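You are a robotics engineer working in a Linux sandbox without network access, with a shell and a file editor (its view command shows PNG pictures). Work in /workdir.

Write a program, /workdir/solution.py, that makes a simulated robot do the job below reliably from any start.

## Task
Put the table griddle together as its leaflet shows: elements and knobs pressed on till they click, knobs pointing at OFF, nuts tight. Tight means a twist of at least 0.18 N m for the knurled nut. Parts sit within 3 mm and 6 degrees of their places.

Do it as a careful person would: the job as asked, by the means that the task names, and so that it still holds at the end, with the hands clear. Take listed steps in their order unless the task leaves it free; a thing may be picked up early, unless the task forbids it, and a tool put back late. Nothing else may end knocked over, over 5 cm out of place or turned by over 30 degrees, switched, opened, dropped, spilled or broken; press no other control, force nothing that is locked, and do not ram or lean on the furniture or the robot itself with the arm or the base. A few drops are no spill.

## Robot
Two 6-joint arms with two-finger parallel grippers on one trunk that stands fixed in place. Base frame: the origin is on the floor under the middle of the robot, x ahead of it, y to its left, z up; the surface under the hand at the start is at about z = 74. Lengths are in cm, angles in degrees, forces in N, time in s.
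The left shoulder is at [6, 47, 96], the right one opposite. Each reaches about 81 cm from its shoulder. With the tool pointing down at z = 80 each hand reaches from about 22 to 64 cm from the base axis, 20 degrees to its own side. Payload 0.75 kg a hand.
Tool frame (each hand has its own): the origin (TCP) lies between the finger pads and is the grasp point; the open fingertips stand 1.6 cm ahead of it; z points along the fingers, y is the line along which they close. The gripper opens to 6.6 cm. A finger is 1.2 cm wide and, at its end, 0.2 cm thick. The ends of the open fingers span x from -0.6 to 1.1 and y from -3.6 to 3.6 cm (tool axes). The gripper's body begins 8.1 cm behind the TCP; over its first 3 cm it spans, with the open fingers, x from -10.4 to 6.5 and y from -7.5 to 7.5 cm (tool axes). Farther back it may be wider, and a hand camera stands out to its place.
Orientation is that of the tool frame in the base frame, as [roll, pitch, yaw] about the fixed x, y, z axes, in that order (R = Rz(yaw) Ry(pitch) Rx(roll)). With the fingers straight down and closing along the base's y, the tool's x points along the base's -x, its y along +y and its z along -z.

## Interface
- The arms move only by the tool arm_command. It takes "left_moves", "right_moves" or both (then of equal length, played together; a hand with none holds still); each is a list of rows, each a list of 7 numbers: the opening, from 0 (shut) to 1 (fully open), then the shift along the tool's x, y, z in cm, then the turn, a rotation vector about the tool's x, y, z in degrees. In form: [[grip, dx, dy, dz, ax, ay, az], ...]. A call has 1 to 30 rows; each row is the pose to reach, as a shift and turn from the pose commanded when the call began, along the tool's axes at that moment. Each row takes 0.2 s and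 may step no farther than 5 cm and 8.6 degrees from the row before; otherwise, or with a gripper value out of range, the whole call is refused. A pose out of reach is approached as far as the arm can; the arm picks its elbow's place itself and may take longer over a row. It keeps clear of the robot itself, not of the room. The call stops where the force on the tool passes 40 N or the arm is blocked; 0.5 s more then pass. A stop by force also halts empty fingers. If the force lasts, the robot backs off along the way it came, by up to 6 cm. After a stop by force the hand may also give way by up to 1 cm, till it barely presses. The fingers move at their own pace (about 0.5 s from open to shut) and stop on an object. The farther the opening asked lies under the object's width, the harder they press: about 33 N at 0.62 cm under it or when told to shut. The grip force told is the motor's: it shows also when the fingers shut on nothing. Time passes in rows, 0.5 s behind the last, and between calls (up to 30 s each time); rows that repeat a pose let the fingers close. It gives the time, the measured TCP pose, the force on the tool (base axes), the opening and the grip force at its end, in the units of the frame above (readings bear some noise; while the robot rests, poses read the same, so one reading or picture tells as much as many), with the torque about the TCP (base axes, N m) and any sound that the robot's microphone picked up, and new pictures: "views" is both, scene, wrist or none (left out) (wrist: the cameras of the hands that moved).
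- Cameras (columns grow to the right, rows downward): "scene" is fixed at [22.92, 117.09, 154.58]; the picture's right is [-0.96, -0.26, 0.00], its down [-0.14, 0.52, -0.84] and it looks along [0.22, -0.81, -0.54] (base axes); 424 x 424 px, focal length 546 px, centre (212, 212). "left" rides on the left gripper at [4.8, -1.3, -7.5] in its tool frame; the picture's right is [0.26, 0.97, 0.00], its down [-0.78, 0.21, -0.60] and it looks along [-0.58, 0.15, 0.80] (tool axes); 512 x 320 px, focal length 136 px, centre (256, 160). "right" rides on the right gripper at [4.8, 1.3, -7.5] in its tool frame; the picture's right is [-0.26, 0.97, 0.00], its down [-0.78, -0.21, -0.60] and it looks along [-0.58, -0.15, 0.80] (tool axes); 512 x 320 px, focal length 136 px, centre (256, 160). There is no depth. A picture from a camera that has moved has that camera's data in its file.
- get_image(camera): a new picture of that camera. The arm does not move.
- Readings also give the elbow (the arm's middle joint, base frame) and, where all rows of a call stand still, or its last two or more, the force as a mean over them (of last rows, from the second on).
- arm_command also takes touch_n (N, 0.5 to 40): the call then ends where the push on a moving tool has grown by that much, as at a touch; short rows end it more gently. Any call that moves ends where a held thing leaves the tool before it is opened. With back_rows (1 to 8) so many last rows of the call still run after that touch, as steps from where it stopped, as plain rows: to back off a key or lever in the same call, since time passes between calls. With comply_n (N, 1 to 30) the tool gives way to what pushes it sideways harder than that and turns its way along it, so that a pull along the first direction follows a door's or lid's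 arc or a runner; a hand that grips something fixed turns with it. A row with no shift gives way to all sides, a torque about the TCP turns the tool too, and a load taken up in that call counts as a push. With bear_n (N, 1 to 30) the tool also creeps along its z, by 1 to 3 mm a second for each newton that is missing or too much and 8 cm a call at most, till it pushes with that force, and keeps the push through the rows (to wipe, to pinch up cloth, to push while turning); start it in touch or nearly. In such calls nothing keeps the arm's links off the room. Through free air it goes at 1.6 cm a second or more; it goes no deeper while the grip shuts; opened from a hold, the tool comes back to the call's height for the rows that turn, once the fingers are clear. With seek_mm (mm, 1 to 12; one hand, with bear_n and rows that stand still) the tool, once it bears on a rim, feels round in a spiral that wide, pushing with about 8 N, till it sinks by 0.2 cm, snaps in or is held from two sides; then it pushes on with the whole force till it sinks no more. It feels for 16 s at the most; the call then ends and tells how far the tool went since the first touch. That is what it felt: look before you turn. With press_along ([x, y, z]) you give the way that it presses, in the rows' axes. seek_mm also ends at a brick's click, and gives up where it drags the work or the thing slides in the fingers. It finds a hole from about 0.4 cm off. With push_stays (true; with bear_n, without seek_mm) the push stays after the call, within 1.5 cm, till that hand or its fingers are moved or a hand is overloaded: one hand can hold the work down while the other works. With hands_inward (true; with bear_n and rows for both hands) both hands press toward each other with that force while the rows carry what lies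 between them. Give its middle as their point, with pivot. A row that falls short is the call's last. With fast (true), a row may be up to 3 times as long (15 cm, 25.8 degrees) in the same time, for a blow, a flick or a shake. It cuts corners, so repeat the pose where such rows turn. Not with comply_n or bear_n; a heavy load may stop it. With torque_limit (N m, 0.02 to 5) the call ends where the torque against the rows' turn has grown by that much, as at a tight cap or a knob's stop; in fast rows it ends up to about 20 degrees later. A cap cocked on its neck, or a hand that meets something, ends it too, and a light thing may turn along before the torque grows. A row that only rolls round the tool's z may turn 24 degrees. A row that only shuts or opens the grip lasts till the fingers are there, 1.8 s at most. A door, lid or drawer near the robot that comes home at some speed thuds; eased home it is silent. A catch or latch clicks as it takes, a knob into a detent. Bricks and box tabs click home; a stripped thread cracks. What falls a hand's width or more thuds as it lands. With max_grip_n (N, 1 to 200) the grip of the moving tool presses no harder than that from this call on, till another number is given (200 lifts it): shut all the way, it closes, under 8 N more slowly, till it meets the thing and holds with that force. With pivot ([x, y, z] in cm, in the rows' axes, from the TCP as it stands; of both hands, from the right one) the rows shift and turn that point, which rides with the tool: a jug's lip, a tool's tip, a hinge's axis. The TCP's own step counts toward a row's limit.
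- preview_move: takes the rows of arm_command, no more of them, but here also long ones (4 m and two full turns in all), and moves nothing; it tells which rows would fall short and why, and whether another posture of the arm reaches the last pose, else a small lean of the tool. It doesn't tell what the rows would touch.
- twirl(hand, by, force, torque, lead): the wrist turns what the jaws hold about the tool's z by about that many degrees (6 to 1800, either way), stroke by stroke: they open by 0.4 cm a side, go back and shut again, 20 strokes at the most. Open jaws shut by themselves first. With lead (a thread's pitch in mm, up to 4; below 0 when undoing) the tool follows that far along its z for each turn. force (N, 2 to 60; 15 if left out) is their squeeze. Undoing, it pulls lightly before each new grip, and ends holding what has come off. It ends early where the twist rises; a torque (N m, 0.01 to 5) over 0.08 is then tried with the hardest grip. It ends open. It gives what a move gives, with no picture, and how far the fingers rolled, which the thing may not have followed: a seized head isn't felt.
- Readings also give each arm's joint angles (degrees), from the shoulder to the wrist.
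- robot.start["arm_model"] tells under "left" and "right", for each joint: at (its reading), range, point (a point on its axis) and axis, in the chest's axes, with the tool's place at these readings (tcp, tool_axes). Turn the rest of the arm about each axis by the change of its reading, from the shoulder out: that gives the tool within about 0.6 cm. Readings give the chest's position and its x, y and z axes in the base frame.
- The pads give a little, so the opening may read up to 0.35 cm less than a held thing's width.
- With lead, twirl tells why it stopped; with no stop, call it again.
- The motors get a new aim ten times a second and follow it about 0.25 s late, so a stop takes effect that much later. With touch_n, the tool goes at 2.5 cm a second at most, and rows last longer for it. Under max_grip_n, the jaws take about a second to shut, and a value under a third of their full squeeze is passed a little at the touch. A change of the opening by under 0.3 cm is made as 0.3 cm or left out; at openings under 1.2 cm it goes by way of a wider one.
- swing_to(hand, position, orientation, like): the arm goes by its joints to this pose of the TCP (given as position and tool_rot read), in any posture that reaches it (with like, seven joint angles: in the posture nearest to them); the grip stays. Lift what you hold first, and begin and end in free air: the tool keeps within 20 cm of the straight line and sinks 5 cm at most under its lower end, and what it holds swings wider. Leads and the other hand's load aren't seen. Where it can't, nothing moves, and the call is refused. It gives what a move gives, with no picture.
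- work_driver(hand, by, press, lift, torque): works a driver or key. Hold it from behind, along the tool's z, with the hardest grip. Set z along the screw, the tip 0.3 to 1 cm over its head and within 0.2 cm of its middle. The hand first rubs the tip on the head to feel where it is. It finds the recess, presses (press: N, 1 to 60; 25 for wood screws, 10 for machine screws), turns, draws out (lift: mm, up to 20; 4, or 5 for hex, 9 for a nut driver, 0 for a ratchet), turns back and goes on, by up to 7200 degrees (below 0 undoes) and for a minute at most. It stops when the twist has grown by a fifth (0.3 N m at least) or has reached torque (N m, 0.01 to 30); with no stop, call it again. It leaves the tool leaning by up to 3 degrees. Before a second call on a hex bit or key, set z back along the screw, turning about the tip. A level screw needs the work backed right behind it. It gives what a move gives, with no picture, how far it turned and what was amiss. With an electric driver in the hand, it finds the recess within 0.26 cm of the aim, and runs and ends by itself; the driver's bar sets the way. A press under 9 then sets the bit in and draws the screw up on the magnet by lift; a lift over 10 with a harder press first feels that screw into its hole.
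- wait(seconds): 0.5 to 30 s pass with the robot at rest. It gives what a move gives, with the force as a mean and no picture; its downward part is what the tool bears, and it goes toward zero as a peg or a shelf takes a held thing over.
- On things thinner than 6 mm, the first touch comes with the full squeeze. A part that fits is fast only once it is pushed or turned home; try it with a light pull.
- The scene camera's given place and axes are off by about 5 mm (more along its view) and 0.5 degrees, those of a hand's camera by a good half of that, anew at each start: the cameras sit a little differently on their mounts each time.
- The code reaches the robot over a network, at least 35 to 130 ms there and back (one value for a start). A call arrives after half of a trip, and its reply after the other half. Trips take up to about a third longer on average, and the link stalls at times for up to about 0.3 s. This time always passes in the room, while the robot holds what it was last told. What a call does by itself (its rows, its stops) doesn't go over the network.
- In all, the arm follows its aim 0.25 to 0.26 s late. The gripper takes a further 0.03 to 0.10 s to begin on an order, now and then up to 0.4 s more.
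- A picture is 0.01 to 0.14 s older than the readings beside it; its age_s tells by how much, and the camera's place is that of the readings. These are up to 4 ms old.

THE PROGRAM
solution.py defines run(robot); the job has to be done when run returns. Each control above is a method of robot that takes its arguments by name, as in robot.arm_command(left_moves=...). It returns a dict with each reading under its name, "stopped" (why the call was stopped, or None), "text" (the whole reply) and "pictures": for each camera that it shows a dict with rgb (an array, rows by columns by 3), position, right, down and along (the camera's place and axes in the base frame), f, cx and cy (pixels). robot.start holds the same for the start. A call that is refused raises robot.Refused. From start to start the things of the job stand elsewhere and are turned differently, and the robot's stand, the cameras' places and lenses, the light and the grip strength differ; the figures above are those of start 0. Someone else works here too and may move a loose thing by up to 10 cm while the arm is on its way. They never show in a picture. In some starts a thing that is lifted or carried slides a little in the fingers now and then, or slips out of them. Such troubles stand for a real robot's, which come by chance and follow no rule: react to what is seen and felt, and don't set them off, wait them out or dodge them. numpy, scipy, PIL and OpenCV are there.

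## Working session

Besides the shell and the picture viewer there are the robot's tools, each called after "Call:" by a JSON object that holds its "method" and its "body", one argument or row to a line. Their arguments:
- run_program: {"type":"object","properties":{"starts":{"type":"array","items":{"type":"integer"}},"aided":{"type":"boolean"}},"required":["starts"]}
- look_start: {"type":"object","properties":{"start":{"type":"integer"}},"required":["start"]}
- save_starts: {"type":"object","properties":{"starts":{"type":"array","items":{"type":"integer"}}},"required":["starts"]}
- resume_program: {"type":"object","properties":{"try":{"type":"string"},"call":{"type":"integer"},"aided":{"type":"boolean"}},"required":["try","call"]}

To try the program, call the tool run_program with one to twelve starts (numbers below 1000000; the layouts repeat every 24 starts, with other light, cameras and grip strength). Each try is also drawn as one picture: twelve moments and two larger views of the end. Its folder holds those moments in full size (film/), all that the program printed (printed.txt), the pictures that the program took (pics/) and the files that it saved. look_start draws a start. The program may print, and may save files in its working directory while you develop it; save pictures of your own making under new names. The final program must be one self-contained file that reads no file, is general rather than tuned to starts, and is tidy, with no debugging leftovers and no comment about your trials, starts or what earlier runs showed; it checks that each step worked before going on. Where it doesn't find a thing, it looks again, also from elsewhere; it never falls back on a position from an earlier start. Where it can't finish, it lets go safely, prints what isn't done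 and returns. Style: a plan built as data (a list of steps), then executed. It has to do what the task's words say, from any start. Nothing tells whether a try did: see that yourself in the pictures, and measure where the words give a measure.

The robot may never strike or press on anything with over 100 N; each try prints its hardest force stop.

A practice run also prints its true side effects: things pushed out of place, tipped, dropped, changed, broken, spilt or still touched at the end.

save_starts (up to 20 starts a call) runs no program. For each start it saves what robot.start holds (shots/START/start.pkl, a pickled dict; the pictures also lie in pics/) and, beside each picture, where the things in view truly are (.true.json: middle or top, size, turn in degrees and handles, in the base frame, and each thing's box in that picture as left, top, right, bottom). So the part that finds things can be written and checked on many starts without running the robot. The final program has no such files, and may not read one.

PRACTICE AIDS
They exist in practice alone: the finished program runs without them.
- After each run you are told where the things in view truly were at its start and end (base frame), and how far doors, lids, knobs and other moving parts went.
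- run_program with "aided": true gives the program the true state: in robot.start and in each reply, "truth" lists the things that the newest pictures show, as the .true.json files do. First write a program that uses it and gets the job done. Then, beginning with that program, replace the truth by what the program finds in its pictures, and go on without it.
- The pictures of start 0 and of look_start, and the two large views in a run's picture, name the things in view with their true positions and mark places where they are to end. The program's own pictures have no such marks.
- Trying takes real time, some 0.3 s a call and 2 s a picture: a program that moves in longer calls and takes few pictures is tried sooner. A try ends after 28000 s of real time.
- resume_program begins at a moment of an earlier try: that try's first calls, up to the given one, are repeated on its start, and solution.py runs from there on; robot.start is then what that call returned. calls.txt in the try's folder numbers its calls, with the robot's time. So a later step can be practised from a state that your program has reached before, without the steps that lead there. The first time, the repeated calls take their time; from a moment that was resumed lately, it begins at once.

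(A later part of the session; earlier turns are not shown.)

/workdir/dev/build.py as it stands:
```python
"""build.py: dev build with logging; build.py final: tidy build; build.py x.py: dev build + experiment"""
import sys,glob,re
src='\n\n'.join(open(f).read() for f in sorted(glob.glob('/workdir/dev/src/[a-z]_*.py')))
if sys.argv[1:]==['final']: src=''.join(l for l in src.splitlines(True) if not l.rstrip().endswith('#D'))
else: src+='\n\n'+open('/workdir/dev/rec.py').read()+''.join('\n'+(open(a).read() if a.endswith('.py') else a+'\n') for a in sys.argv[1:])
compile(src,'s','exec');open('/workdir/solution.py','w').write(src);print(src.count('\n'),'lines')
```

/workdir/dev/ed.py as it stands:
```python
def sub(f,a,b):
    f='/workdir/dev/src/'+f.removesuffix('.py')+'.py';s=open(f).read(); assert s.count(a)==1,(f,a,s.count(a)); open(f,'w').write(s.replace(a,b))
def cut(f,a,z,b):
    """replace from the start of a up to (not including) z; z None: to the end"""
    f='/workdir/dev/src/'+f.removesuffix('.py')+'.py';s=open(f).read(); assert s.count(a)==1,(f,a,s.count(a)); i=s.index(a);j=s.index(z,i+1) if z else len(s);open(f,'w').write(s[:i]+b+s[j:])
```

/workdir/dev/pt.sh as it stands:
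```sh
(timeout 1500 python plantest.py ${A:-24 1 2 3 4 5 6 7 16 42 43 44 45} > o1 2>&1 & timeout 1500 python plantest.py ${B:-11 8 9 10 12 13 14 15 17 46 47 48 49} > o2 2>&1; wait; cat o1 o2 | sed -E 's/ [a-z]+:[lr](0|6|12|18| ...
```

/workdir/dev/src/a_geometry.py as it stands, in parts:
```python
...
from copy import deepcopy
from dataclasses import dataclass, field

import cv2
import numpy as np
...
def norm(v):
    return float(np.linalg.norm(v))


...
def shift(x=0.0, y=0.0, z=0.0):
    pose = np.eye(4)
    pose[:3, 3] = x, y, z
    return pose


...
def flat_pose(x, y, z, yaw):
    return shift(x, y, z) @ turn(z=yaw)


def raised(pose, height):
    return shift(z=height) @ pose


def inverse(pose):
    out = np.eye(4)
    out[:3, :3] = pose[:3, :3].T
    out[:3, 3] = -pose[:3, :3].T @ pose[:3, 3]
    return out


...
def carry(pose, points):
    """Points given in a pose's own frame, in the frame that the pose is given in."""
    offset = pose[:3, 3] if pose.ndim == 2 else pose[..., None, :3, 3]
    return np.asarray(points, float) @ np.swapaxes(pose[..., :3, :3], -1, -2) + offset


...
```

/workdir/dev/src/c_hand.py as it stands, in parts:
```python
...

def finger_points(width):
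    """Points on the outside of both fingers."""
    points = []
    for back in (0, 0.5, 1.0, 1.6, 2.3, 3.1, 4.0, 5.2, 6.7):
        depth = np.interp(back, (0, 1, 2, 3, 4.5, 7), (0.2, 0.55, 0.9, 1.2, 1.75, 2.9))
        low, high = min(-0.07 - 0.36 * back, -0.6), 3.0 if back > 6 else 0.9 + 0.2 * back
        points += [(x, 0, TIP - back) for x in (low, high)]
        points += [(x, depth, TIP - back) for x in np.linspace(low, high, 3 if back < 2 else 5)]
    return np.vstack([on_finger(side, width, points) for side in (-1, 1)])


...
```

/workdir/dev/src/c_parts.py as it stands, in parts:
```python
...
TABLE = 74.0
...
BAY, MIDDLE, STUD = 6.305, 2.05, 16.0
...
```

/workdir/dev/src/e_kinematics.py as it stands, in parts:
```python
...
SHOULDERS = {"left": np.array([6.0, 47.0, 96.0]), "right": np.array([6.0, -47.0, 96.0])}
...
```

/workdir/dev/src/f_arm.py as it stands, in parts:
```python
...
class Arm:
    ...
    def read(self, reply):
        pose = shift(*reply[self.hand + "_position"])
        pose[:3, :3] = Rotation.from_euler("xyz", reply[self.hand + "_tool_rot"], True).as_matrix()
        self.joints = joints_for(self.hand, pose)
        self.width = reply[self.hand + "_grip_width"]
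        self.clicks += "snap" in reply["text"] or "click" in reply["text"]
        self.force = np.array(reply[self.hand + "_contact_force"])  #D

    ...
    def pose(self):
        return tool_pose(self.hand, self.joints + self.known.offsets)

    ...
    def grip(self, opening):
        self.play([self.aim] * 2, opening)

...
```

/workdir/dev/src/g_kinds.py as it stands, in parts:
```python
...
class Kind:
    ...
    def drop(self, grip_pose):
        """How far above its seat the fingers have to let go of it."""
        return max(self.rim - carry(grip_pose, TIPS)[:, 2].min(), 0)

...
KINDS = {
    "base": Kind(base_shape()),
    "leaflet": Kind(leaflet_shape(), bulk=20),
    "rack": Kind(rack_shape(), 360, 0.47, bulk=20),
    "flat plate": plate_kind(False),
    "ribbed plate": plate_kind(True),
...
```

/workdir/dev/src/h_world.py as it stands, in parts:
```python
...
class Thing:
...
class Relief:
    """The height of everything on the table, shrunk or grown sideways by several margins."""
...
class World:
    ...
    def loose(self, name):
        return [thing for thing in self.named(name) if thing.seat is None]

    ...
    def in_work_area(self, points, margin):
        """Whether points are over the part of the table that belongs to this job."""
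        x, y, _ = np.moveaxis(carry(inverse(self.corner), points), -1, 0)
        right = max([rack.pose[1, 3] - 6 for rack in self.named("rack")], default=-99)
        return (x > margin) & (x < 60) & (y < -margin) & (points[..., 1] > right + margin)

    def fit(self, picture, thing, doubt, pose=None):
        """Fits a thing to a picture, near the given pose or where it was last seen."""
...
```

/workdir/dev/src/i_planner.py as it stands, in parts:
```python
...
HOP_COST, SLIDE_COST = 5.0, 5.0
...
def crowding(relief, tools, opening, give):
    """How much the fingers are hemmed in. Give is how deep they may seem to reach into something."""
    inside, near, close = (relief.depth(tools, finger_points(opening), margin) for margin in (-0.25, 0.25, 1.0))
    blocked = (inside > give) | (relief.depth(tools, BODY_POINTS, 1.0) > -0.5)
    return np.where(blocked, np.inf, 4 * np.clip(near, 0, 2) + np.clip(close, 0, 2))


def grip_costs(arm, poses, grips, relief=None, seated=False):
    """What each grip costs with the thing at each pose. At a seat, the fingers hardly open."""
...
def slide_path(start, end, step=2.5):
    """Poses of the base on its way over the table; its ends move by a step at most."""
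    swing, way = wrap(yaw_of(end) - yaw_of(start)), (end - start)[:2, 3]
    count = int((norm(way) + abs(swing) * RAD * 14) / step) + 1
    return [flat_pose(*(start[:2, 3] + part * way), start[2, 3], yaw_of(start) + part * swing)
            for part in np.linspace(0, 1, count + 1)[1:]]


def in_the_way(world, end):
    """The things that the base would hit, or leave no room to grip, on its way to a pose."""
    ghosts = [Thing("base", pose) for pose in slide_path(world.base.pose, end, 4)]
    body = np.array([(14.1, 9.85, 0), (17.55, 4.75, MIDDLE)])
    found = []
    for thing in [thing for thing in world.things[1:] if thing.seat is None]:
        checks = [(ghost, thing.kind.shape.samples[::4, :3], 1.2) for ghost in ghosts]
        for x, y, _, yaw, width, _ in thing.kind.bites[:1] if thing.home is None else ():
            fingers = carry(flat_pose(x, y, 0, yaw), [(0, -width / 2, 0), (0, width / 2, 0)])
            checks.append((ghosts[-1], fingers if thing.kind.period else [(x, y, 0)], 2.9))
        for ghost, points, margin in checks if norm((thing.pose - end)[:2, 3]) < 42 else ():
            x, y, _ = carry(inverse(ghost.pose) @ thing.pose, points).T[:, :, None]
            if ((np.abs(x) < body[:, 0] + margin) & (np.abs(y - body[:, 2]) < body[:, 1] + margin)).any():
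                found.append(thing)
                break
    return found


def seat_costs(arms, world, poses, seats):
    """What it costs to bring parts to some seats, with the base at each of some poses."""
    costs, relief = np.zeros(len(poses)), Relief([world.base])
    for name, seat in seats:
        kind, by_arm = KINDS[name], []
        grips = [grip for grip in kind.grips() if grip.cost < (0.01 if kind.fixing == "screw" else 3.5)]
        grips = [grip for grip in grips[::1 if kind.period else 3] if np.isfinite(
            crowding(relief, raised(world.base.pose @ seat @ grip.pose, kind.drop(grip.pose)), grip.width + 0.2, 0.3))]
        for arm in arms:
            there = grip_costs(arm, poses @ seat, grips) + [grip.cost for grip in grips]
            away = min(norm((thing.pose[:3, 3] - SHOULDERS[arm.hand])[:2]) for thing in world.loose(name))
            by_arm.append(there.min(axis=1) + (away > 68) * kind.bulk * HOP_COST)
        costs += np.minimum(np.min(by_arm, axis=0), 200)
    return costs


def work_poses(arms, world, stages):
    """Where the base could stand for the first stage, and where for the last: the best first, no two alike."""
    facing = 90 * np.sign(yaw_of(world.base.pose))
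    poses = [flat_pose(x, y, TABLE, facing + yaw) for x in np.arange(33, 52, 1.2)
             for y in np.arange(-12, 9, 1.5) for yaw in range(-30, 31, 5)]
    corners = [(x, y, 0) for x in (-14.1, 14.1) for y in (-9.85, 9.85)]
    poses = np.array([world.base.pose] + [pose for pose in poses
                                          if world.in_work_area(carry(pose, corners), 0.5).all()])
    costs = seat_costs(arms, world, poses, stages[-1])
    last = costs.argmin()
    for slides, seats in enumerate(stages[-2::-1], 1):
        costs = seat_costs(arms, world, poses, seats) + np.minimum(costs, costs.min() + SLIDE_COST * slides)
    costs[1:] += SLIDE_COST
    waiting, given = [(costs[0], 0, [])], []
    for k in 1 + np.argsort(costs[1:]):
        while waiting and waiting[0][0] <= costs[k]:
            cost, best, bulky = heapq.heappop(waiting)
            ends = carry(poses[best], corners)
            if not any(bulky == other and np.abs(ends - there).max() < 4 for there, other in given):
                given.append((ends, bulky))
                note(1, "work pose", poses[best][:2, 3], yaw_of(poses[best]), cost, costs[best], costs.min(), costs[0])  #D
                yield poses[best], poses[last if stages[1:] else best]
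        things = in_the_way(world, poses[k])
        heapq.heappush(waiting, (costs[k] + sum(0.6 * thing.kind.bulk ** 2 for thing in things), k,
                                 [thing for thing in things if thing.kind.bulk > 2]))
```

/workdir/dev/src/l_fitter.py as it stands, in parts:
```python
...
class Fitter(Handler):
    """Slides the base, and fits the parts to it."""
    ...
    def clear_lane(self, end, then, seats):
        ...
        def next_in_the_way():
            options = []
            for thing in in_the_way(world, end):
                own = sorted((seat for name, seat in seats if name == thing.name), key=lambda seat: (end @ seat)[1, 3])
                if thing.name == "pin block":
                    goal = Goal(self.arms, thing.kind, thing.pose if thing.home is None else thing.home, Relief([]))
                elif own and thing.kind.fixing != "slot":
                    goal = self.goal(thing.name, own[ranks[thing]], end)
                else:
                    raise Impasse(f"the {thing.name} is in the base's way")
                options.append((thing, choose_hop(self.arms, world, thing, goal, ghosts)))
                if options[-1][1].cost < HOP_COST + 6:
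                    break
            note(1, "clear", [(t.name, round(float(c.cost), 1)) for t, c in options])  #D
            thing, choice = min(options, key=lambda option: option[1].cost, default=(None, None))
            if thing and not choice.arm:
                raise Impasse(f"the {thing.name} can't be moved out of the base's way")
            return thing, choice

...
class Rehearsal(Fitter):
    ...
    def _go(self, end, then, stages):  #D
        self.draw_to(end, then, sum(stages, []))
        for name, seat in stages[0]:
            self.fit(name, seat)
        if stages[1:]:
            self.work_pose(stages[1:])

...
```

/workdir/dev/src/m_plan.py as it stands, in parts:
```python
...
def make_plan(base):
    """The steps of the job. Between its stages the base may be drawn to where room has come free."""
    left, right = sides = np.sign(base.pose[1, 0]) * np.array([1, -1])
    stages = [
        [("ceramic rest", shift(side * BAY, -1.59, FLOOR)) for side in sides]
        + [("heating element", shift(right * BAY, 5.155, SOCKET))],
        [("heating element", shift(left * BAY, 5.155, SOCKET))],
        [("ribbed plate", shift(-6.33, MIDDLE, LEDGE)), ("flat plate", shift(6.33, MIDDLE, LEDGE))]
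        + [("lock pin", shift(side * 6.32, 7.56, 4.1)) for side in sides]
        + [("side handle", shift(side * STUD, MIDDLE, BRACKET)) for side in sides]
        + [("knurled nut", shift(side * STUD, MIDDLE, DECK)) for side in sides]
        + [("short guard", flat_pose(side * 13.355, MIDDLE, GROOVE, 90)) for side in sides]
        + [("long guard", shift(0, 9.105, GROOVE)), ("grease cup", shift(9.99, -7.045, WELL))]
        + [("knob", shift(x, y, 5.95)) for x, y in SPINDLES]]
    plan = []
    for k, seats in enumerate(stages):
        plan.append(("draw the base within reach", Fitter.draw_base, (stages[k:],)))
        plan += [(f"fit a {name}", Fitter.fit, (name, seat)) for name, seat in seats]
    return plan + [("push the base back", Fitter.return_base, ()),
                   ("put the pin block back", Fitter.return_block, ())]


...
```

```bash
cd /workdir/dev; cat > e1.py <<'E'
from ed import *
sub('a_geometry','from dataclasses import dataclass, field\n','from dataclasses import dataclass, field\nfrom functools import cache, lru_cache\n')
sub('c_hand','def finger_points(','@lru_cache(100)\ndef finger_points(')
cut('i_planner','def in_the_way(','    waiting, given =','''def in_the_way(world, end):
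    """The things that the base would hit, or leave no room to grip, on its way to a pose."""
    backs = np.array([inverse(pose) for pose in slide_path(world.base.pose, end, 4)])
    body = np.array([(14.1, 9.85, 0), (17.55, 4.75, MIDDLE)])
    found = []
    for thing in world.things[1:]:
        if thing.seat is not None or norm((thing.pose - end)[:2, 3]) > 42:
            continue
        checks = [(carry(backs @ thing.pose, thing.kind.shape.samples[::4, :3]), 1.2)]
        for x, y, _, yaw, width, _ in thing.kind.bites[:1] if thing.home is None else ():
            fingers = np.outer((-0.5, 0.5), (0, width if thing.kind.period else 0, 0))
            checks.append((carry(backs[-1] @ thing.pose @ flat_pose(x, y, 0, yaw), fingers), 2.9))
        if any(((np.abs(points[..., :1]) < body[:, 0] + margin)
                & (np.abs(points[..., 1:2] - body[:, 2]) < body[:, 1] + margin)).any() for points, margin in checks):
            found.append(thing)
    return found


@cache
def stands(facing):
    """A grid of poses for the base, near the robot."""
    return np.array([flat_pose(x, y, TABLE, 90 * facing + yaw) for x in np.arange(33, 52, 1.2)
                     for y in np.arange(-12, 9, 1.5) for yaw in range(-30, 31, 5)])


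@dataclass(eq=False)
class Seat:
    """Where a part belongs, in the base's frame."""
    name: str
    pose: np.ndarray

    @cache
    def grips(self):
        """The easy grips for which there is room at the seat."""
        kind, base = KINDS[self.name], Thing("base", shift(50, 0, TABLE))
        grips = [grip for grip in kind.grips() if grip.cost < (0.01 if kind.fixing == "screw" else 3.5)]
        tools = np.array([raised(base.pose @ self.pose @ grip.pose, kind.drop(grip.pose)) for grip in grips])
        room = np.isfinite(crowding(Relief([base]), tools, grips[0].width + 0.2, 0.3))
        return list(itertools.compress(grips, room))[::1 if kind.period else 3]

    def reach(self, arm, poses):
        """What it costs an arm to get here, with the base at each of some poses."""
        return (grip_costs(arm, poses @ self.pose, self.grips()) + [grip.cost for grip in self.grips()]).min(axis=1)

    @cache
    def reach_at_stands(self, arm, facing):
        return self.reach(arm, stands(facing))

    def costs(self, arms, world, facing):
        """What it costs to bring a part here with the base where it is, and at each of the stands."""
        by_arm = []
        for arm in arms:
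            away = min(norm((thing.pose[:3, 3] - SHOULDERS[arm.hand])[:2]) for thing in world.loose(self.name))
            by_arm.append(np.r_[self.reach(arm, world.base.pose[None]), self.reach_at_stands(arm, facing)]
                          + (away > 68) * KINDS[self.name].bulk * HOP_COST)
        return np.minimum(np.min(by_arm, axis=0), 200)


def work_poses(arms, world, stages):
    """Where the base could stand for the first stage, and where for the last: the best first, no two alike."""
    facing, corners = np.sign(world.base.pose[1, 0]), [(x, y, 0) for x in (-14.1, 14.1) for y in (-9.85, 9.85)]
    poses = np.r_[[world.base.pose], stands(facing)]
    usable = np.r_[True, world.in_work_area(carry(poses[1:], corners), 0.5).all(axis=1)]
    poses = poses[usable]
    costs, *earlier = (sum(seat.costs(arms, world, facing)[usable] for seat in seats) for seats in stages[::-1])
    last = costs.argmin()
    for slides, more in enumerate(earlier, 1):
        costs = more + np.minimum(costs, costs.min() + SLIDE_COST * slides)
    costs[1:] += SLIDE_COST
''')
sub('l_fitter','''                own = sorted((seat for name, seat in seats if name == thing.name), key=lambda seat: (end @ seat)[1, 3])
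''','''                own = [seat.pose for seat in seats if seat.name == thing.name]
                own.sort(key=lambda pose: (end @ pose)[1, 3])
''')
sub('l_fitter','''        for name, seat in stages[0]:
            self.fit(name, seat)''','''        for seat in stages[0]:
            self.fit(seat.name, seat.pose)''')
import re
s=open('src/m_plan.py').read()
i=s.index('    stages = [');j=s.index('    plan = []')
s=s[:i]+re.sub(r'\("',r'Seat("',s[i:j])+s[j:]
s=s.replace('''[(f"fit a {name}", Fitter.fit, (name, seat)) for name, seat in seats]''','''[(f"fit a {seat.name}", Fitter.fit, (seat.name, seat.pose)) for seat in seats]''')
open('src/m_plan.py','w').write(s)
E
python e1.py; sh pt.sh
```

```text
 1 24 (55,4,-94) cpu 31 picks 30 BASE2(47,-3,-60) heati:r30 BASE2(39,-9,-90) flat:l36 side:l42s-14->(42,-15^) knurl:l42->(42,-11^) BASE2(55,4,-94) 
 1 1 (53,1,92) cpu 33 picks 28 BASE2(38,-4,115) short:r0 knob:l42 BASE1(42,-4,98) BASE2(53,1,92) 
 1 2 (52,-0,-86) cpu 32 picks 31 BASE2(38,-6,-65) ceram:r42s28->(58,-16) flat:l30 side:l30->(41,-10^) BASE1(42,-5,-84) BASE2(52,-0,-86) 
 1 3 (55,-11,90) cpu 35 picks 31 BASE2(39,-9,120) ceram:r36s-42->(57,-22) ribbe:l42 knob:r12 BASE1(45,-7,92) BASE2(55,-11,90) 
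 1 4 (52,10,-92) cpu 37 picks 31 BASE2(39,3,-65) heati:r36 BASE2(34,-6,-90) knurl:l30->(37,-8^) BASE2(52,10,-92) 
 1 5 (50,-10,-90) cpu 26 picks 29 BASE2(34,-9,-90) ceram:r30->(49,-21) flat:l30 side:l42s42->(36,-14^) knurl:l36->(37,-11^) BASE2(50,-10,-90) 
 1 6 (52,-2,-95) cpu 28 picks 30 BASE2(39,-4,-60) flat:l30 knurl:l36->(49,18) knurl:l42->(44,-9^) long:r36 BASE1(43,-4,-76) BASE2(52,-2,-95) 
 1 7 (55,4,-91) cpu 26 picks 30 BASE2(41,0,-80) ceram:r36s55->(61,-22) heati:r36 BASE2(39,-4,-90) lock:r54 side:l30->(40,-10^) knurl:l36->(42,-7^) short:r36 BASE2(55,4,-91) 
 1 16 (55,-5,-89) cpu 26 picks 30 BASE2(39,-6,-90) ceram:r42s-42->(55,-19) flat:l30 knurl:l30->(38,-8^) short:r30 knob:l30 BASE2(55,-5,-89) 
 1 42 (56,1,-90) cpu 50 picks 33 knob:r30->(71,-26) BASE2(44,0,-65) ceram:r30->(33,-12) heati:r30 BASE2(39,-9,-90) flat:l36 lock:l30->(38,-12^) side:r30 knob:l36 knob:l30->(38,-11^) knob:r36 BASE2(56,1,-90) 
 1 43 (57,6,-92) cpu 34 picks 32 knob:r30->(31,-28) pin:r30->(67,-24) BASE2(39,3,-90) ceram:r30s14->(59,-14) BASE2(44,3,-60) heati:r42 BASE2(39,-6,-90) flat:l30 side:l30->(39,-8^) knurl:l30->(39,-8^) short:r30 greas:l36 BASE2(57,6,-92) pin:r30->(35,-1)
 1 44 (56,-6,-99) cpu 31 picks 29 BASE2(39,-8,-90) flat:l30 lock:l48 side:l48->(42,-14^) knurl:l36->(39,-10^) BASE2(56,-6,-99) pin:r30s14->(36,-13) 
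 1 45 (53,1,-87) cpu 30 picks 29 BASE2(39,-4,-85) knurl:l30->(38,-7^) short:r30 BASE2(53,1,-87) 
 1 11 (58,6,-88) cpu 35 picks 33 BASE2(44,4,-110) BASE2(39,-9,-90) flat:l36 side:l36s14->(41,-15^) knurl:l30->(46,15) knurl:l36->(39,-10^) greas:r30s-14->(40,-16^) BASE2(58,6,-88) 
 1 8 (57,-6,-97) cpu 31 picks 31 BASE2(39,-8,-90) ceram:r30s28->(55,-21) flat:l30 side:l30s14->(41,-14^) knurl:l36->(40,-10^) BASE2(57,-6,-97) 
 1 9 (53,-1,-90) cpu 29 picks 29 BASE2(38,-4,-70) side:l30->(41,-9^) knurl:l36->(40,-8^) BASE1(41,-4,-84) BASE2(53,-1,-90) 
 1 10 (51,9,-92) cpu 36 picks 32 BASE2(34,8,-90) ceram:r36s-28->(54,-8) heati:r24s14->(57,-6) BASE2(35,-3,-85) short:r30 BASE2(51,9,-92) 
 1 12 (52,-0,-92) cpu 34 picks 33 BASE2(37,-3,-75) ceram:r36s-14->(58,-16) short:r0 BASE1(39,-3,-84) BASE2(52,-0,-92) 
 1 13 (54,0,-91) cpu 29 picks 29 BASE2(38,-4,-75) side:l36s-14->(41,-11^) knurl:l36->(41,-8^) BASE1(41,-4,-87) BASE2(54,0,-91) 
 1 14 (55,4,95) cpu 33 picks 32 BASE2(43,2,110) ceram:r36 ceram:r30->(61,-25) knurl:l30->(37,1^) short:r30 knob:l36 NOREACH BASE2(55,4,95) 
 1 15 (56,-5,-93) cpu 28 picks 29 pin:l36->(69,15) BASE2(39,-9,-90) ceram:r30s-14->(55,-21) flat:l36 side:l36s14->(40,-15^) knurl:l30->(38,-11^) BASE2(56,-5,-93) pin:l36->(35,-12)
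 1 17 (51,9,-86) cpu 35 picks 33 BASE2(37,6,-105) ceram:r36s-42->(49,-7) BASE2(39,6,-60) heati:r42 BASE2(34,-6,-90) side:l36s55->(36,-11^) BASE2(51,9,-86) 
 1 46 (52,0,-96) cpu 26 picks 29 BASE2(37,-6,-75) ceram:r42s-55->(55,-19) side:l30->(39,-11^) knurl:l30->(39,-7^) BASE1(41,-6,-94) BASE2(52,0,-96) 
 1 47 (54,-2,-91) cpu 27 picks 29 BASE2(37,-3,-80) ceram:r36s-55->(53,-18) long:r12 BASE2(54,-2,-91) 
 1 48 (55,4,-94) cpu 32 picks 30 BASE2(47,-3,-60) heati:r30 BASE2(39,-9,-90) flat:l36 side:l42s-14->(42,-15^) knurl:l42->(42,-11^) BASE2(55,4,-94) 
 1 49 (53,1,92) cpu 32 picks 29 BASE2(38,-4,120) short:r0 BASE1(42,-3,102) BASE2(53,1,92) 
```

```bash
cd /workdir/dev; python build.py; ls -la /workdir/solution.py; wc -l src/*.py; ls /workdir/runs | tail
```

```text
2668 lines
-rw-r--r-- 1 agent agent 133653 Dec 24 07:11 /workdir/solution.py
   103 src/a_geometry.py
   110 src/b_shape.py
    67 src/c_hand.py
   159 src/c_parts.py
   329 src/d_vision.py
   111 src/e_kinematics.py
   256 src/f_arm.py
   121 src/g_kinds.py
   179 src/h_world.py
   207 src/i_planner.py
   220 src/j_survey.py
   233 src/k_skills.py
   445 src/l_fitter.py
    54 src/m_plan.py
  2594 total
027_start46
027_start47
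028_start44
028_start45
028_start46
028_start47
029_start48
029_start49
029_start50
029_start51
```

Call:
{"method": "run_program", "body": {
  "starts": [48,49,52,59]
}}

```text
start 48: the program ran to its end; ended at 1747 s after 900 calls; force stops 0; side effects: tg pin block was pushed out of place; picture: runs/030_start48/film.png
truly, at the start (base frame, cm): griddle base middle [54.6, 4.5, 77.5], turned -93.0 degrees; long splash guard middle [44.6, -33.0, 77.7], turned 0.0 degrees; grease cup middle [34.1, -10.6, 75.4], turned -49.0 degrees; ceramic rest middle [60.4, -23.4, 74.6], turned -99.0 degrees; ribbed plate middle [40.1, 30.3, 75.3], turned -90.0 degrees; lock pin middle [30.9, -19.2, 75.5], turned -19.0 degrees; side handle middle [36.7, 42.8, 74.7], turned 61.0 degrees; short splash guard middle [36.9, -36.2, 77.7], turned 0.0 degrees; ceramic rest middle [67.7, -20.9, 74.6], turned 11.0 degrees; flat plate middle [54.3, 34.0, 75.3], turned -88.0 degrees; lock pin middle [39.9, 2.9, 75.5], turned -13.0 degrees; side handle middle [78.0, 41.7, 74.7], turned 113.0 degrees; short splash guard middle [52.3, -36.2, 77.7], turned 0.0 degrees; heating element middle [39.1, -22.0, 74.7], turned -90.0 degrees; knurled nut middle [64.1, 40.1, 74.6], turned -107.0 degrees; heating element middle [51.3, -24.0, 74.7], turned -97.0 degrees
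truly, at the end (base frame, cm): griddle base middle [39.3, -8.3, 77.5], turned -89.0 degrees; long splash guard middle [48.3, -8.3, 81.5], turned 91.0 degrees; grease cup middle [61.6, -26.4, 75.4], turned -57.0 degrees; ribbed plate middle [41.2, -2.0, 80.5], turned -89.0 degrees; lock pin middle [46.8, -1.9, 79.7], turned 128.0 degrees; side handle middle [41.1, 7.8, 79.1], turned 91.0 degrees; short splash guard middle [41.1, 5.0, 81.5], turned -179.0 degrees; flat plate middle [41.4, -14.7, 80.5], turned -89.0 degrees; lock pin middle [46.9, -14.6, 79.7], turned -1.0 degrees; side handle middle [41.5, -24.3, 79.1], turned -89.0 degrees; short splash guard middle [41.6, -21.8, 81.5], turned 1.0 degrees; knurled nut middle [41.1, 7.7, 80.4], turned 102.0 degrees; knurled nut middle [41.6, -24.3, 80.4], turned -86.0 degrees; control knob middle [38.0, 20.0, 75.2], turned 23.0 degrees; control knob middle [48.5, 44.1, 75.2], turned 35.0 degrees; control knob middle [65.3, -36.0, 75.2], turned -100.0 degrees
Trying again: the ceramic rest did not go in
Trying again: the base is not seen where it should be
Stopped, because the base was not found. Not done: fit a long guard; fit a grease cup; fit a knob; fit a knob; fit a knob; push the base back; put the pin block back

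start 49: the program ran to its end; ended at 2090 s after 1043 calls; force stops 0; side effects: none; picture: runs/030_start49/film.png
truly, at the start (base frame, cm): griddle base middle [54.1, 1.5, 77.5], turned 92.0 degrees; long splash guard middle [46.4, -37.5, 77.7], turned 0.0 degrees; grease cup middle [39.4, -8.8, 75.4], turned 108.0 degrees; ceramic rest middle [69.2, -37.9, 74.6], turned -3.0 degrees; ribbed plate middle [33.0, 26.5, 75.3], turned -94.0 degrees; lock pin middle [30.8, -18.2, 75.5], turned 145.0 degrees; side handle middle [34.2, 37.8, 74.7], turned 84.0 degrees; short splash guard middle [38.7, -40.6, 77.7], turned 0.0 degrees; ceramic rest middle [63.3, -28.2, 74.6], turned -63.0 degrees; flat plate middle [47.9, 27.7, 75.3], turned -90.0 degrees; lock pin middle [28.3, 16.5, 75.5], turned 101.0 degrees; side handle middle [47.2, 40.6, 74.7], turned -84.0 degrees; short splash guard middle [54.1, -40.7, 77.7], turned 0.0 degrees; heating element middle [31.6, -27.1, 74.7], turned -84.0 degrees; knurled nut middle [55.6, 37.9, 74.6], turned -85.0 degrees; heating element middle [50.4, -27.8, 74.7], turned -55.0 degrees
truly, at the end (base frame, cm): griddle base middle [53.3, 1.1, 77.5], turned 93.0 degrees; long splash guard middle [44.4, 0.7, 81.5], turned 93.0 degrees; grease cup middle [59.7, 11.4, 79.8], turned -87.0 degrees; ribbed plate middle [51.5, -5.3, 80.5], turned 93.0 degrees; side handle middle [50.5, 17.0, 79.1], turned -86.0 degrees; short splash guard middle [50.5, 14.2, 81.5], turned 3.0 degrees; flat plate middle [50.9, 7.3, 80.5], turned 93.0 degrees; side handle middle [52.2, -15.0, 79.1], turned 92.0 degrees; short splash guard middle [51.9, -12.2, 81.5], turned 3.0 degrees; knurled nut middle [50.4, 17.0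, 80.4], turned -141.0 degrees; control knob middle [61.4, -8.0, 81.2], turned 93.0 degrees; control knob middle [61.1, -2.2, 81.2], turned 92.0 degrees; control knob middle [60.8, 3.6, 81.2], turned 92.0 degrees; bun top middle [31.5, -48.6, 75.6], turned 90.0 degrees; bun top middle [39.8, -48.6, 75.6], turned 140.0 degrees; bun base middle [31.5, -57.0, 75.2], turned 90.0 degrees
Trying again: the arm stopped (stopped in row 6 (right hand): the held thing left the tool; the commanded pose is now the measured one)
Trying again: the arm stopped (stopped in row 3 (right hand): the arm was blocked (hand on something outside); the commanded pose is now the measured one)
Trying again: the arm stopped (stopped in row 4 (left hand): the arm was blocked (hand on something outside); the commanded pose is now the measured one)
Trying again: the arm stopped (stopped in row 4 (right hand): the arm was blocked (hand on something outside); the commanded pose is now the measured one)

start 52: the program ran to its end; ended at 1210 s after 707 calls; force stops 0; side effects: tg pin block was pushed out of place; picture: runs/030_start52/film.png
truly, at the start (base frame, cm): griddle base middle [51.2, 10.8, 77.5], turned -92.0 degrees; long splash guard middle [42.8, -27.4, 77.7], turned 2.0 degrees; grease cup middle [28.5, -7.8, 75.4], turned 161.0 degrees; ceramic rest middle [66.3, -23.8, 74.6], turned 3.0 degrees; ribbed plate middle [33.8, 37.5, 75.3], turned -85.0 degrees; lock pin middle [36.6, -9.3, 75.5], turned -134.0 degrees; side handle middle [31.5, 49.1, 74.7], turned -89.0 degrees; short splash guard middle [35.2, -30.9, 77.7], turned 2.0 degrees; ceramic rest middle [61.1, -17.6, 74.6], turned -120.0 degrees; flat plate middle [51.1, 37.0, 75.3], turned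 -95.0 degrees; lock pin middle [31.1, 12.1, 75.5], turned -84.0 degrees; side handle middle [43.2, 49.7, 74.7], turned -90.0 degrees; short splash guard middle [50.6, -30.3, 77.7], turned 2.0 degrees; heating element middle [32.8, -18.5, 74.7], turned -99.0 degrees; knurled nut middle [61.4, 47.4, 74.6], turned 16.0 degrees; heating element middle [50.6, -17.4, 74.7], turned -80.0 degrees
truly, at the end (base frame, cm): griddle base middle [33.8, -5.4, 77.5], turned -86.0 degrees; long splash guard middle [42.8, -27.4, 77.7], turned 2.0 degrees; grease cup middle [62.7, -30.3, 75.4], turned 170.0 degrees; ribbed plate middle [35.5, 1.0, 80.5], turned -86.0 degrees; lock pin middle [41.7, -11.3, 79.7], turned 176.0 degrees; side handle middle [34.8, 10.6, 79.1], turned -86.0 degrees; short splash guard middle [35.2, -30.9, 77.7], turned 2.0 degrees; flat plate middle [36.3, -11.6, 80.5], turned -86.0 degrees; lock pin middle [40.9, 1.3, 79.7], turned 68.0 degrees; side handle middle [36.8, -21.3, 79.1], turned -86.0 degrees; short splash guard middle [50.6, -30.3, 77.7], turned 2.0 degrees; knurled nut middle [34.8, 10.7, 81.0], turned -97.0 degrees; knurled nut middle [68.1, 27.7, 74.6], turned 121.0 degrees; control knob middle [35.6, 27.0, 75.2], turned 51.0 degrees; control knob middle [62.0, 33.1, 75.2], turned 95.0 degrees; control knob middle [52.5, 48.8, 75.2], turned -62.0 degrees
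Stopped, because the nut does not get tight. Not done: fit a knurled nut; fit a knurled nut; fit a short guard; fit a short guard; fit a long guard; fit a grease cup; fit a knob; fit a knob; fit a knob; push the base back; put the pin block back

start 59: the program ran to its end; ended at 1869 s after 913 calls; force stops 0; side effects: tg pin block was pushed out of place; picture: runs/030_start59/film.png
truly, at the start (base frame, cm): griddle base middle [58.3, 5.9, 77.5], turned -89.0 degrees; long splash guard middle [50.4, -30.8, 77.7], turned 0.0 degrees; grease cup middle [31.9, -16.7, 75.4], turned 168.0 degrees; ceramic rest middle [32.4, -32.6, 74.6], turned -104.0 degrees; ribbed plate middle [36.4, 30.3, 75.3], turned -93.0 degrees; lock pin middle [39.2, 0.4, 75.5], turned 67.0 degrees; side handle middle [37.3, 43.7, 74.7], turned -109.0 degrees; short splash guard middle [42.7, -34.0, 77.7], turned 0.0 degrees; ceramic rest middle [44.1, -1.8, 74.6], turned -73.0 degrees; flat plate middle [55.4, 32.0, 75.3], turned -90.0 degrees; lock pin middle [40.5, 18.1, 75.5], turned -42.0 degrees; short splash guard middle [58.1, -34.0, 77.7], turned 0.0 degrees; heating element middle [42.7, -19.9, 74.7], turned 63.0 degrees; knurled nut middle [74.2, 42.6, 74.6], turned -118.0 degrees; heating element middle [60.7, -20.1, 74.7], turned -53.0 degrees; knurled nut middle [71.6, 30.7, 74.6], turned -177.0 degrees
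truly, at the end (base frame, cm): griddle base middle [38.8, -9.4, 77.5], turned -90.0 degrees; long splash guard middle [47.8, -9.6, 81.5], turned 90.0 degrees; grease cup middle [70.6, -30.2, 75.4], turned -172.0 degrees; ribbed plate middle [40.9, -3.1, 80.5], turned -90.0 degrees; lock pin middle [46.5, -3.1, 79.7], turned 59.0 degrees; side handle middle [41.0, 6.6, 79.1], turned -90.0 degrees; short splash guard middle [40.9, 3.9, 81.5], turned 180.0 degrees; flat plate middle [40.8, -15.8, 80.5], turned -90.0 degrees; lock pin middle [46.2, -15.8, 79.7], turned -31.0 degrees; side handle middle [40.6, -25.4, 79.1], turned 90.0 degrees; short splash guard middle [40.7, -22.8, 81.5], turned 0.0 degrees; knurled nut middle [40.7, -25.5, 80.4], turned 116.0 degrees; knurled nut middle [41.0, 6.5, 80.4], turned 89.0 degrees; control knob middle [33.2, 20.3, 75.2], turned 100.0 degrees; control knob middle [55.2, -11.9, 75.2], turned 122.0 degrees; control knob middle [45.6, 40.9, 75.2], turned -22.0 degrees
Trying again: the grease cup is not seen where it should be
Trying again: the arm stopped (stopped in row 7 (left hand): the held thing left the tool; the commanded pose is now the measured one)
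Trying again: the base is not seen where it should be
Stopped, because the base was not found. Not done: fit a long guard; fit a grease cup; fit a knob; fit a knob; fit a knob; push the base back; put the pin block back
```

```bash
cd /workdir/dev; cat lg.sh; tail -c 3500 ../runs/030_start48/printed.txt; echo ------; tail -c 2500 ../runs/030_start59/printed.txt
```

```text
# lg.sh run from_call to_call [maxlevel]
awk -v a=${2:-0} -v b=${3:-99999} -v l=${4:-1} '{n=substr($2,2)+0} n>=a && n<=b && $1<=l' /workdir/runs/$1/log.txt | sed 's/ sd .*//; s/^[0-9] //; s/  */ /g; s/\[ /[/g; s/ \]/]/g' | cut -c1-${W:-150}
Trying again: the ceramic rest did not go in
Trying again: the base is not seen where it should be
Stopped, because the base was not found. Not done: fit a long guard; fit a grease cup; fit a knob; fit a knob; fit a knob; push the base back; put the pin block back
------
Trying again: the grease cup is not seen where it should be
Trying again: the arm stopped (stopped in row 7 (left hand): the held thing left the tool; the commanded pose is now the measured one)
Trying again: the base is not seen where it should be
Stopped, because the base was not found. Not done: fit a long guard; fit a grease cup; fit a knob; fit a knob; fit a knob; push the base back; put the pin block back
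```

```bash
cd /workdir/dev; cat src/k_skills.py
```

```text
# --------------------------------------------------------------------------------------
# Handling the things.
# --------------------------------------------------------------------------------------

ROUGH = spread(0.6, 0.6, 0.2, 0.4, 0.4, 6)
FINE = spread(0.15, 0.15, 0.12, 0.4, 0.4, 1.5)
ASTRAY = spread(0.4, 0.4, 0.3, 4, 4, 4)
IN_HAND = spread(0.1, 0.05, 0.08, 0.7, 1.8, 1.0)
SLID = spread(0.55, 0.06, 0.4, 1.0, 8, 1.2)


class Handler(Surveyor):
    """Picks things up and sets them down."""

    def measure(self, picture, thing, doubt):
        """Updates a thing's pose from a picture."""
        thing.pose = thing.resting_pose
        fit = self.world.fit(picture, thing, doubt)
        logfit(self, picture, thing, doubt, fit)  #D
        if fit.quality < thing.kind.sure - 0.08:
            raise Missing(thing)
        self.world.put(thing, picture.pose @ fit.pose)

    def measure_load(self, arm, picture):
        """Updates how the thing in a hand lies between the fingers; it may have slid."""
        thing, bite = arm.load, inverse(arm.gripped) @ shift(*BITE)
        if arm.width < EMPTY:
            raise Trouble(f"the {thing.name} slipped out of the fingers")
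        thing.pose = arm.pose @ arm.gripped
        clamped = np.diag([1, 1, 1, 0.03, 1, 0.03]) if thing.kind.fixing == "slot" else 1
        near, far = (self.world.fit(picture, thing, moved_spread(bite, doubt * clamped)) for doubt in (IN_HAND, SLID))
        change = to_twist(inverse(near.pose @ bite) @ far.pose @ bite)
        slid = (far.quality > max(near.quality + 0.1, thing.kind.sure) and far.surprise < 3.8
                and change @ np.linalg.solve(IN_HAND, change) > 9)
        if far.quality > near.quality + 0.07: note(1, "SLID", slid, near.quality, far.quality, far.surprise, change)  #D
        fit = far if slid else near
        logfit(self, picture, thing, moved_spread(bite, SLID if slid else IN_HAND), fit)  #D
        if fit.quality > thing.kind.sure - 0.12 and fit.surprise < 3.8:
            arm.held = inverse(arm.pose) @ picture.pose @ fit.pose
        if slid:
            arm.gripped = arm.held

    def absent(self, pictures, point, radius):
        """The loose things near a point that the pictures should show, but don't."""
        found = []
        for thing in self.world.things:
            if (thing.posture is not None and thing.kind.bites and "guard" not in thing.name
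                    and norm((thing.pose[:3, 3] - point)[:2]) < radius):
                fits = [self.world.fit(picture, thing, ROUGH) for picture in pictures]
                note(2, "roll call", thing.name, [(round(f.quality, 2), round(float(f.share), 2), round(norm(f.pose[:3, 3]))) for f in fits])  #D
                if max(fit.share for fit in fits) > 0.7 and max(fit.quality for fit in fits) < 0.33:
                    found.append(thing)
        return found

    def pick(self, thing, arm, grip):
        note(0, "pick", thing.name, arm.hand, thing.pose[:3, 3], "lean", 180 - tilt_of(grip.pose), "skew", grip.skew, arm.joints_at(thing.pose @ grip.pose))  #D
        wide = max(grip.opening, 4.5)
        clear = self.lift_needed(arm, thing.pose @ grip.pose, wide, 0.6)
        self.travel(arm, raised(thing.pose @ grip.pose, clear + 3), wide)
        self.measure(arm.picture(), thing, ROUGH)
        arm.mishaps.append(thing.pose @ grip.pose)
        if arm.margin(thing.pose @ grip.pose) < 0:
            raise Trouble(f"the {thing.name} is out of this grip's reach")
        arm.approach(raised(thing.pose @ grip.pose, clear))
        self.measure(arm.picture(), thing, FINE)
        arm.opening = grip.opening
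        arm.arrive(thing.pose @ grip.pose, max(clear - 0.4, 0))
        arm.grip(0)
        note(1, "gripped", arm.width, "of", grip.width, to_twist(inverse(arm.pose) @ thing.pose @ grip.pose))  #D
        if not -0.45 < arm.width - grip.width < (0.9 if grip.skew else 0.45) or arm.width < EMPTY:
            raise Trouble(f"the fingers missed the {thing.name}")
        astray = to_twist(inverse(arm.pose) @ thing.pose @ grip.pose) * (1, 0, 1, 0, 1, 0)
        taken = grip if arm.width > grip.width + 0.15 else grip.square()
        arm.held = arm.gripped = from_twist(astray) @ inverse(taken.pose)
        arm.load, arm.origin, arm.clicks = thing, arm.pose @ arm.held, 0
        if thing.home is None:
            thing.home = thing.resting_pose
        thing.seat = thing.posture = None
        arm.move(raised(arm.pose, 2.5), speed=4)
        self.measure_load(arm, arm.picture())
        arm.mishaps.pop()

    def let_go(self, arm, slack=1.2):
        """Stops pushing, opens the fingers and lifts them clear."""
        if arm.load:
            arm.load.pose = arm.pose @ arm.held
        arm.relax()
        arm.grip(arm.width + slack)
        arm.load = None
        arm.move(raised(arm.pose, self.lift_needed(arm, arm.pose, arm.opening, 1.5)), speed=6)

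    def set_down(self, arm, pose):
        thing = arm.load
        note(0, "set down", thing.name, pose[:3, 3], yaw_of(pose))  #D
        self.travel(arm, raised(pose, 3.5) @ inverse(arm.held))
        picture = arm.picture()
        self.measure_load(arm, picture)
        for other in self.absent([picture], pose[:3, 3], 13) if pose is not arm.origin else ():
            raise Missing(other)
        arm.land(pose @ inverse(arm.held), arm.held[:3, 3])
        note(1, "landed", (arm.pose @ arm.held - pose)[:3, 3])  #D
        if (arm.pose @ arm.held - pose)[2, 3] > 0.7:
            arm.mishaps.append(arm.pose)
            arm.origin = None
            raise Trouble(f"something lies under the {thing.name}")
        self.let_go(arm)
        posture = thing.kind.postures()[thing.lie]
        thing.posture = raised(posture, pose[2, 3] - posture[2, 3] - TABLE)
        arm.grip(OPEN)
        self.measure(arm.picture(), thing, FINE * 4)

    def empty_hands(self):
        """Sets down what the hands hold, where it came from if that can be, and lifts them clear."""
        for arm in self.arms:
            if arm.load:
                arm.grip(0)
            if arm.load and arm.width > EMPTY:
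                arm.move(raised(arm.pose, 3), speed=4)
                self.world.settle()
                relief = self.world.relief(arm.load)
                spots = list(free_spots(self.world, arm.load, relief, arm.load.kind.postures()[arm.load.lie]))
                if (arm.origin is not None and tilt_of(arm.origin) < 5
                        and not self.world.base.covers(arm.origin[:3, 3], 0)):
                    spots = [arm.origin]
                costs = grip_costs(arm, spots, [Grip(inverse(arm.held), arm.width)], relief)[:, 0]
                costs += [0.05 * norm((spot - arm.pose)[:3, 3]) for spot in spots]
                self.set_down(arm, spots[costs.argmin()])
            elif arm.load or self.lift_needed(arm, arm.pose, arm.width, 0.5):
                self.let_go(arm)

    def search(self, thing):
        """Looks for a thing around where it was last, and then all over the table."""
        world, point, pictures = self.world, np.r_[thing.pose[:2, 3], TABLE], []
        near, far = sorted(self.arms, key=lambda arm: norm(point - SHOULDERS[arm.hand]))
        levels = (0, FLOOR, DECK) if world.base.covers(point, 6) else (0,)
        postures = [raised(posture, level) for level in levels for posture in thing.kind.postures()]
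        world.things.remove(thing)
        try:
            for arm, roll in ((None, 0), (near, None), (far, None), (near, 70), (far, 70)):
                pictures += self.sweep(arm, roll) if arm else filter(
                    None, [self.view(near, point, 24, roll) for roll in (-50, 50)])
                for found in self.find(TopView(pictures), thing.name, 1, postures) if pictures else ():
                    thing.pose, thing.posture = found.pose, found.posture
                    world.things.remove(found)
                    note(0, "FOUND", thing.name, thing.pose[:3, 3], tilt_of(thing.pose))  #D
                    return
            raise Impasse(f"the {thing.name} was not found again")
        finally:
            world.things.append(thing)

    def find_again(self, thing):
        """Finds out where a thing is now."""
        world = self.world
        if thing is world.base:
            world.put(thing, self.find_base())
            for picture in self.overview(thing.pose[:3, 3]):
                self.measure(picture, thing, ROUGH * 4)
        elif thing.posture is None and world.base.covers(thing.pose[:3, 3], 1):
            try:
                for picture, doubt in zip(self.close_looks(thing.middle), (ASTRAY, FINE * 4)):
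                    self.measure(picture, thing, doubt)
            except Missing:
                self.search(thing)
        elif "guard" in thing.name:
            rack = world.named("rack")[0]
            before = inverse(rack.pose)
            self.search(rack)
            for other in world.things:
                if "guard" in other.name and other.seat is None:
                    other.pose, other.posture = rack.pose @ before @ other.pose, shift(z=RACK_FLOOR)
        else:
            self.search(thing)

    def review(self, point):
        """Looks over the things around a point, and finds those again that have been moved."""
        for thing in self.absent(self.overview(point), point, 32):
            self.find_again(thing)

    def persist(self, action, choose):
        """Repeats an action on what is chosen for it, until it reports that it is done."""
        doubtful = []
        for _ in range(10):
            try:
                while doubtful:
                    self.empty_hands()
                    self.find_again(doubtful[-1])
                    doubtful.pop()
                self.world.settle()
                thing, choice = choose()
                doubtful = [thing]
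                if action(thing, choice):
                    return
                doubtful = []
            except Impasse:
                raise
            except Trouble as trouble:
                note(0, "TROUBLE", trouble)  #D
                print("Trying again:", trouble)
                if isinstance(trouble, Missing) and trouble.thing not in doubtful:
                    doubtful.append(trouble.thing)
        raise Impasse("it did not work in several tries")

    def choose(self, things, goal):
        """Of some things, the one to take to a goal, and how. Bulky ones near the robot go first."""
        things = [thing for thing in things if thing.posture is None] or things
        options = [(thing, goal.from_poses([thing.pose], self.world.relief(thing))[0]) for thing in things]
        least = min([costs[0] for _, costs in goal.options.values()], default=np.inf)
        if min(choice.cost for _, choice in options) > least + HOP_COST and "guard" not in things[0].name:
            options += [(thing, choose_hop(self.arms, self.world, thing, goal)) for thing in things]
        note(1, "choose", least, [(round(float(c.cost), 1), c.arm and c.arm.hand) for _, c in options])  #D
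        thing, choice = min(options, key=lambda pair: pair[1].cost + 0.03 * pair[0].kind.bulk * pair[0].pose[0, 3])
        if not choice.arm or not goal.options:
            raise Impasse(f"no grip takes the {thing.name} to its place")
        return thing, choice

    def hop(self, thing, choice):
        self.pick(thing, choice.arm, choice.grip)
        self.set_down(choice.arm, choice.spot)
        return True

    def bring(self, things, make_goal, finish):
        """Takes one of some things to a goal, by way of other spots where it must."""
        def action(thing, choice):
            if choice.spot is not None:
                return not self.hop(thing, choice)
            self.pick(thing, choice.arm, choice.grip)
            goal = make_goal()
            twin = grip_costs(choice.arm, goal.poses, [choice.grip], goal.relief, True).argmin()
            choice.arm.mishaps.append(goal.poses[twin] @ choice.grip.pose)
            finish(choice.arm, turn(z=thing.kind.yaws()[twin]))
            choice.arm.mishaps.pop()
            return True
        self.persist(action, lambda: self.choose(things, make_goal()))
```

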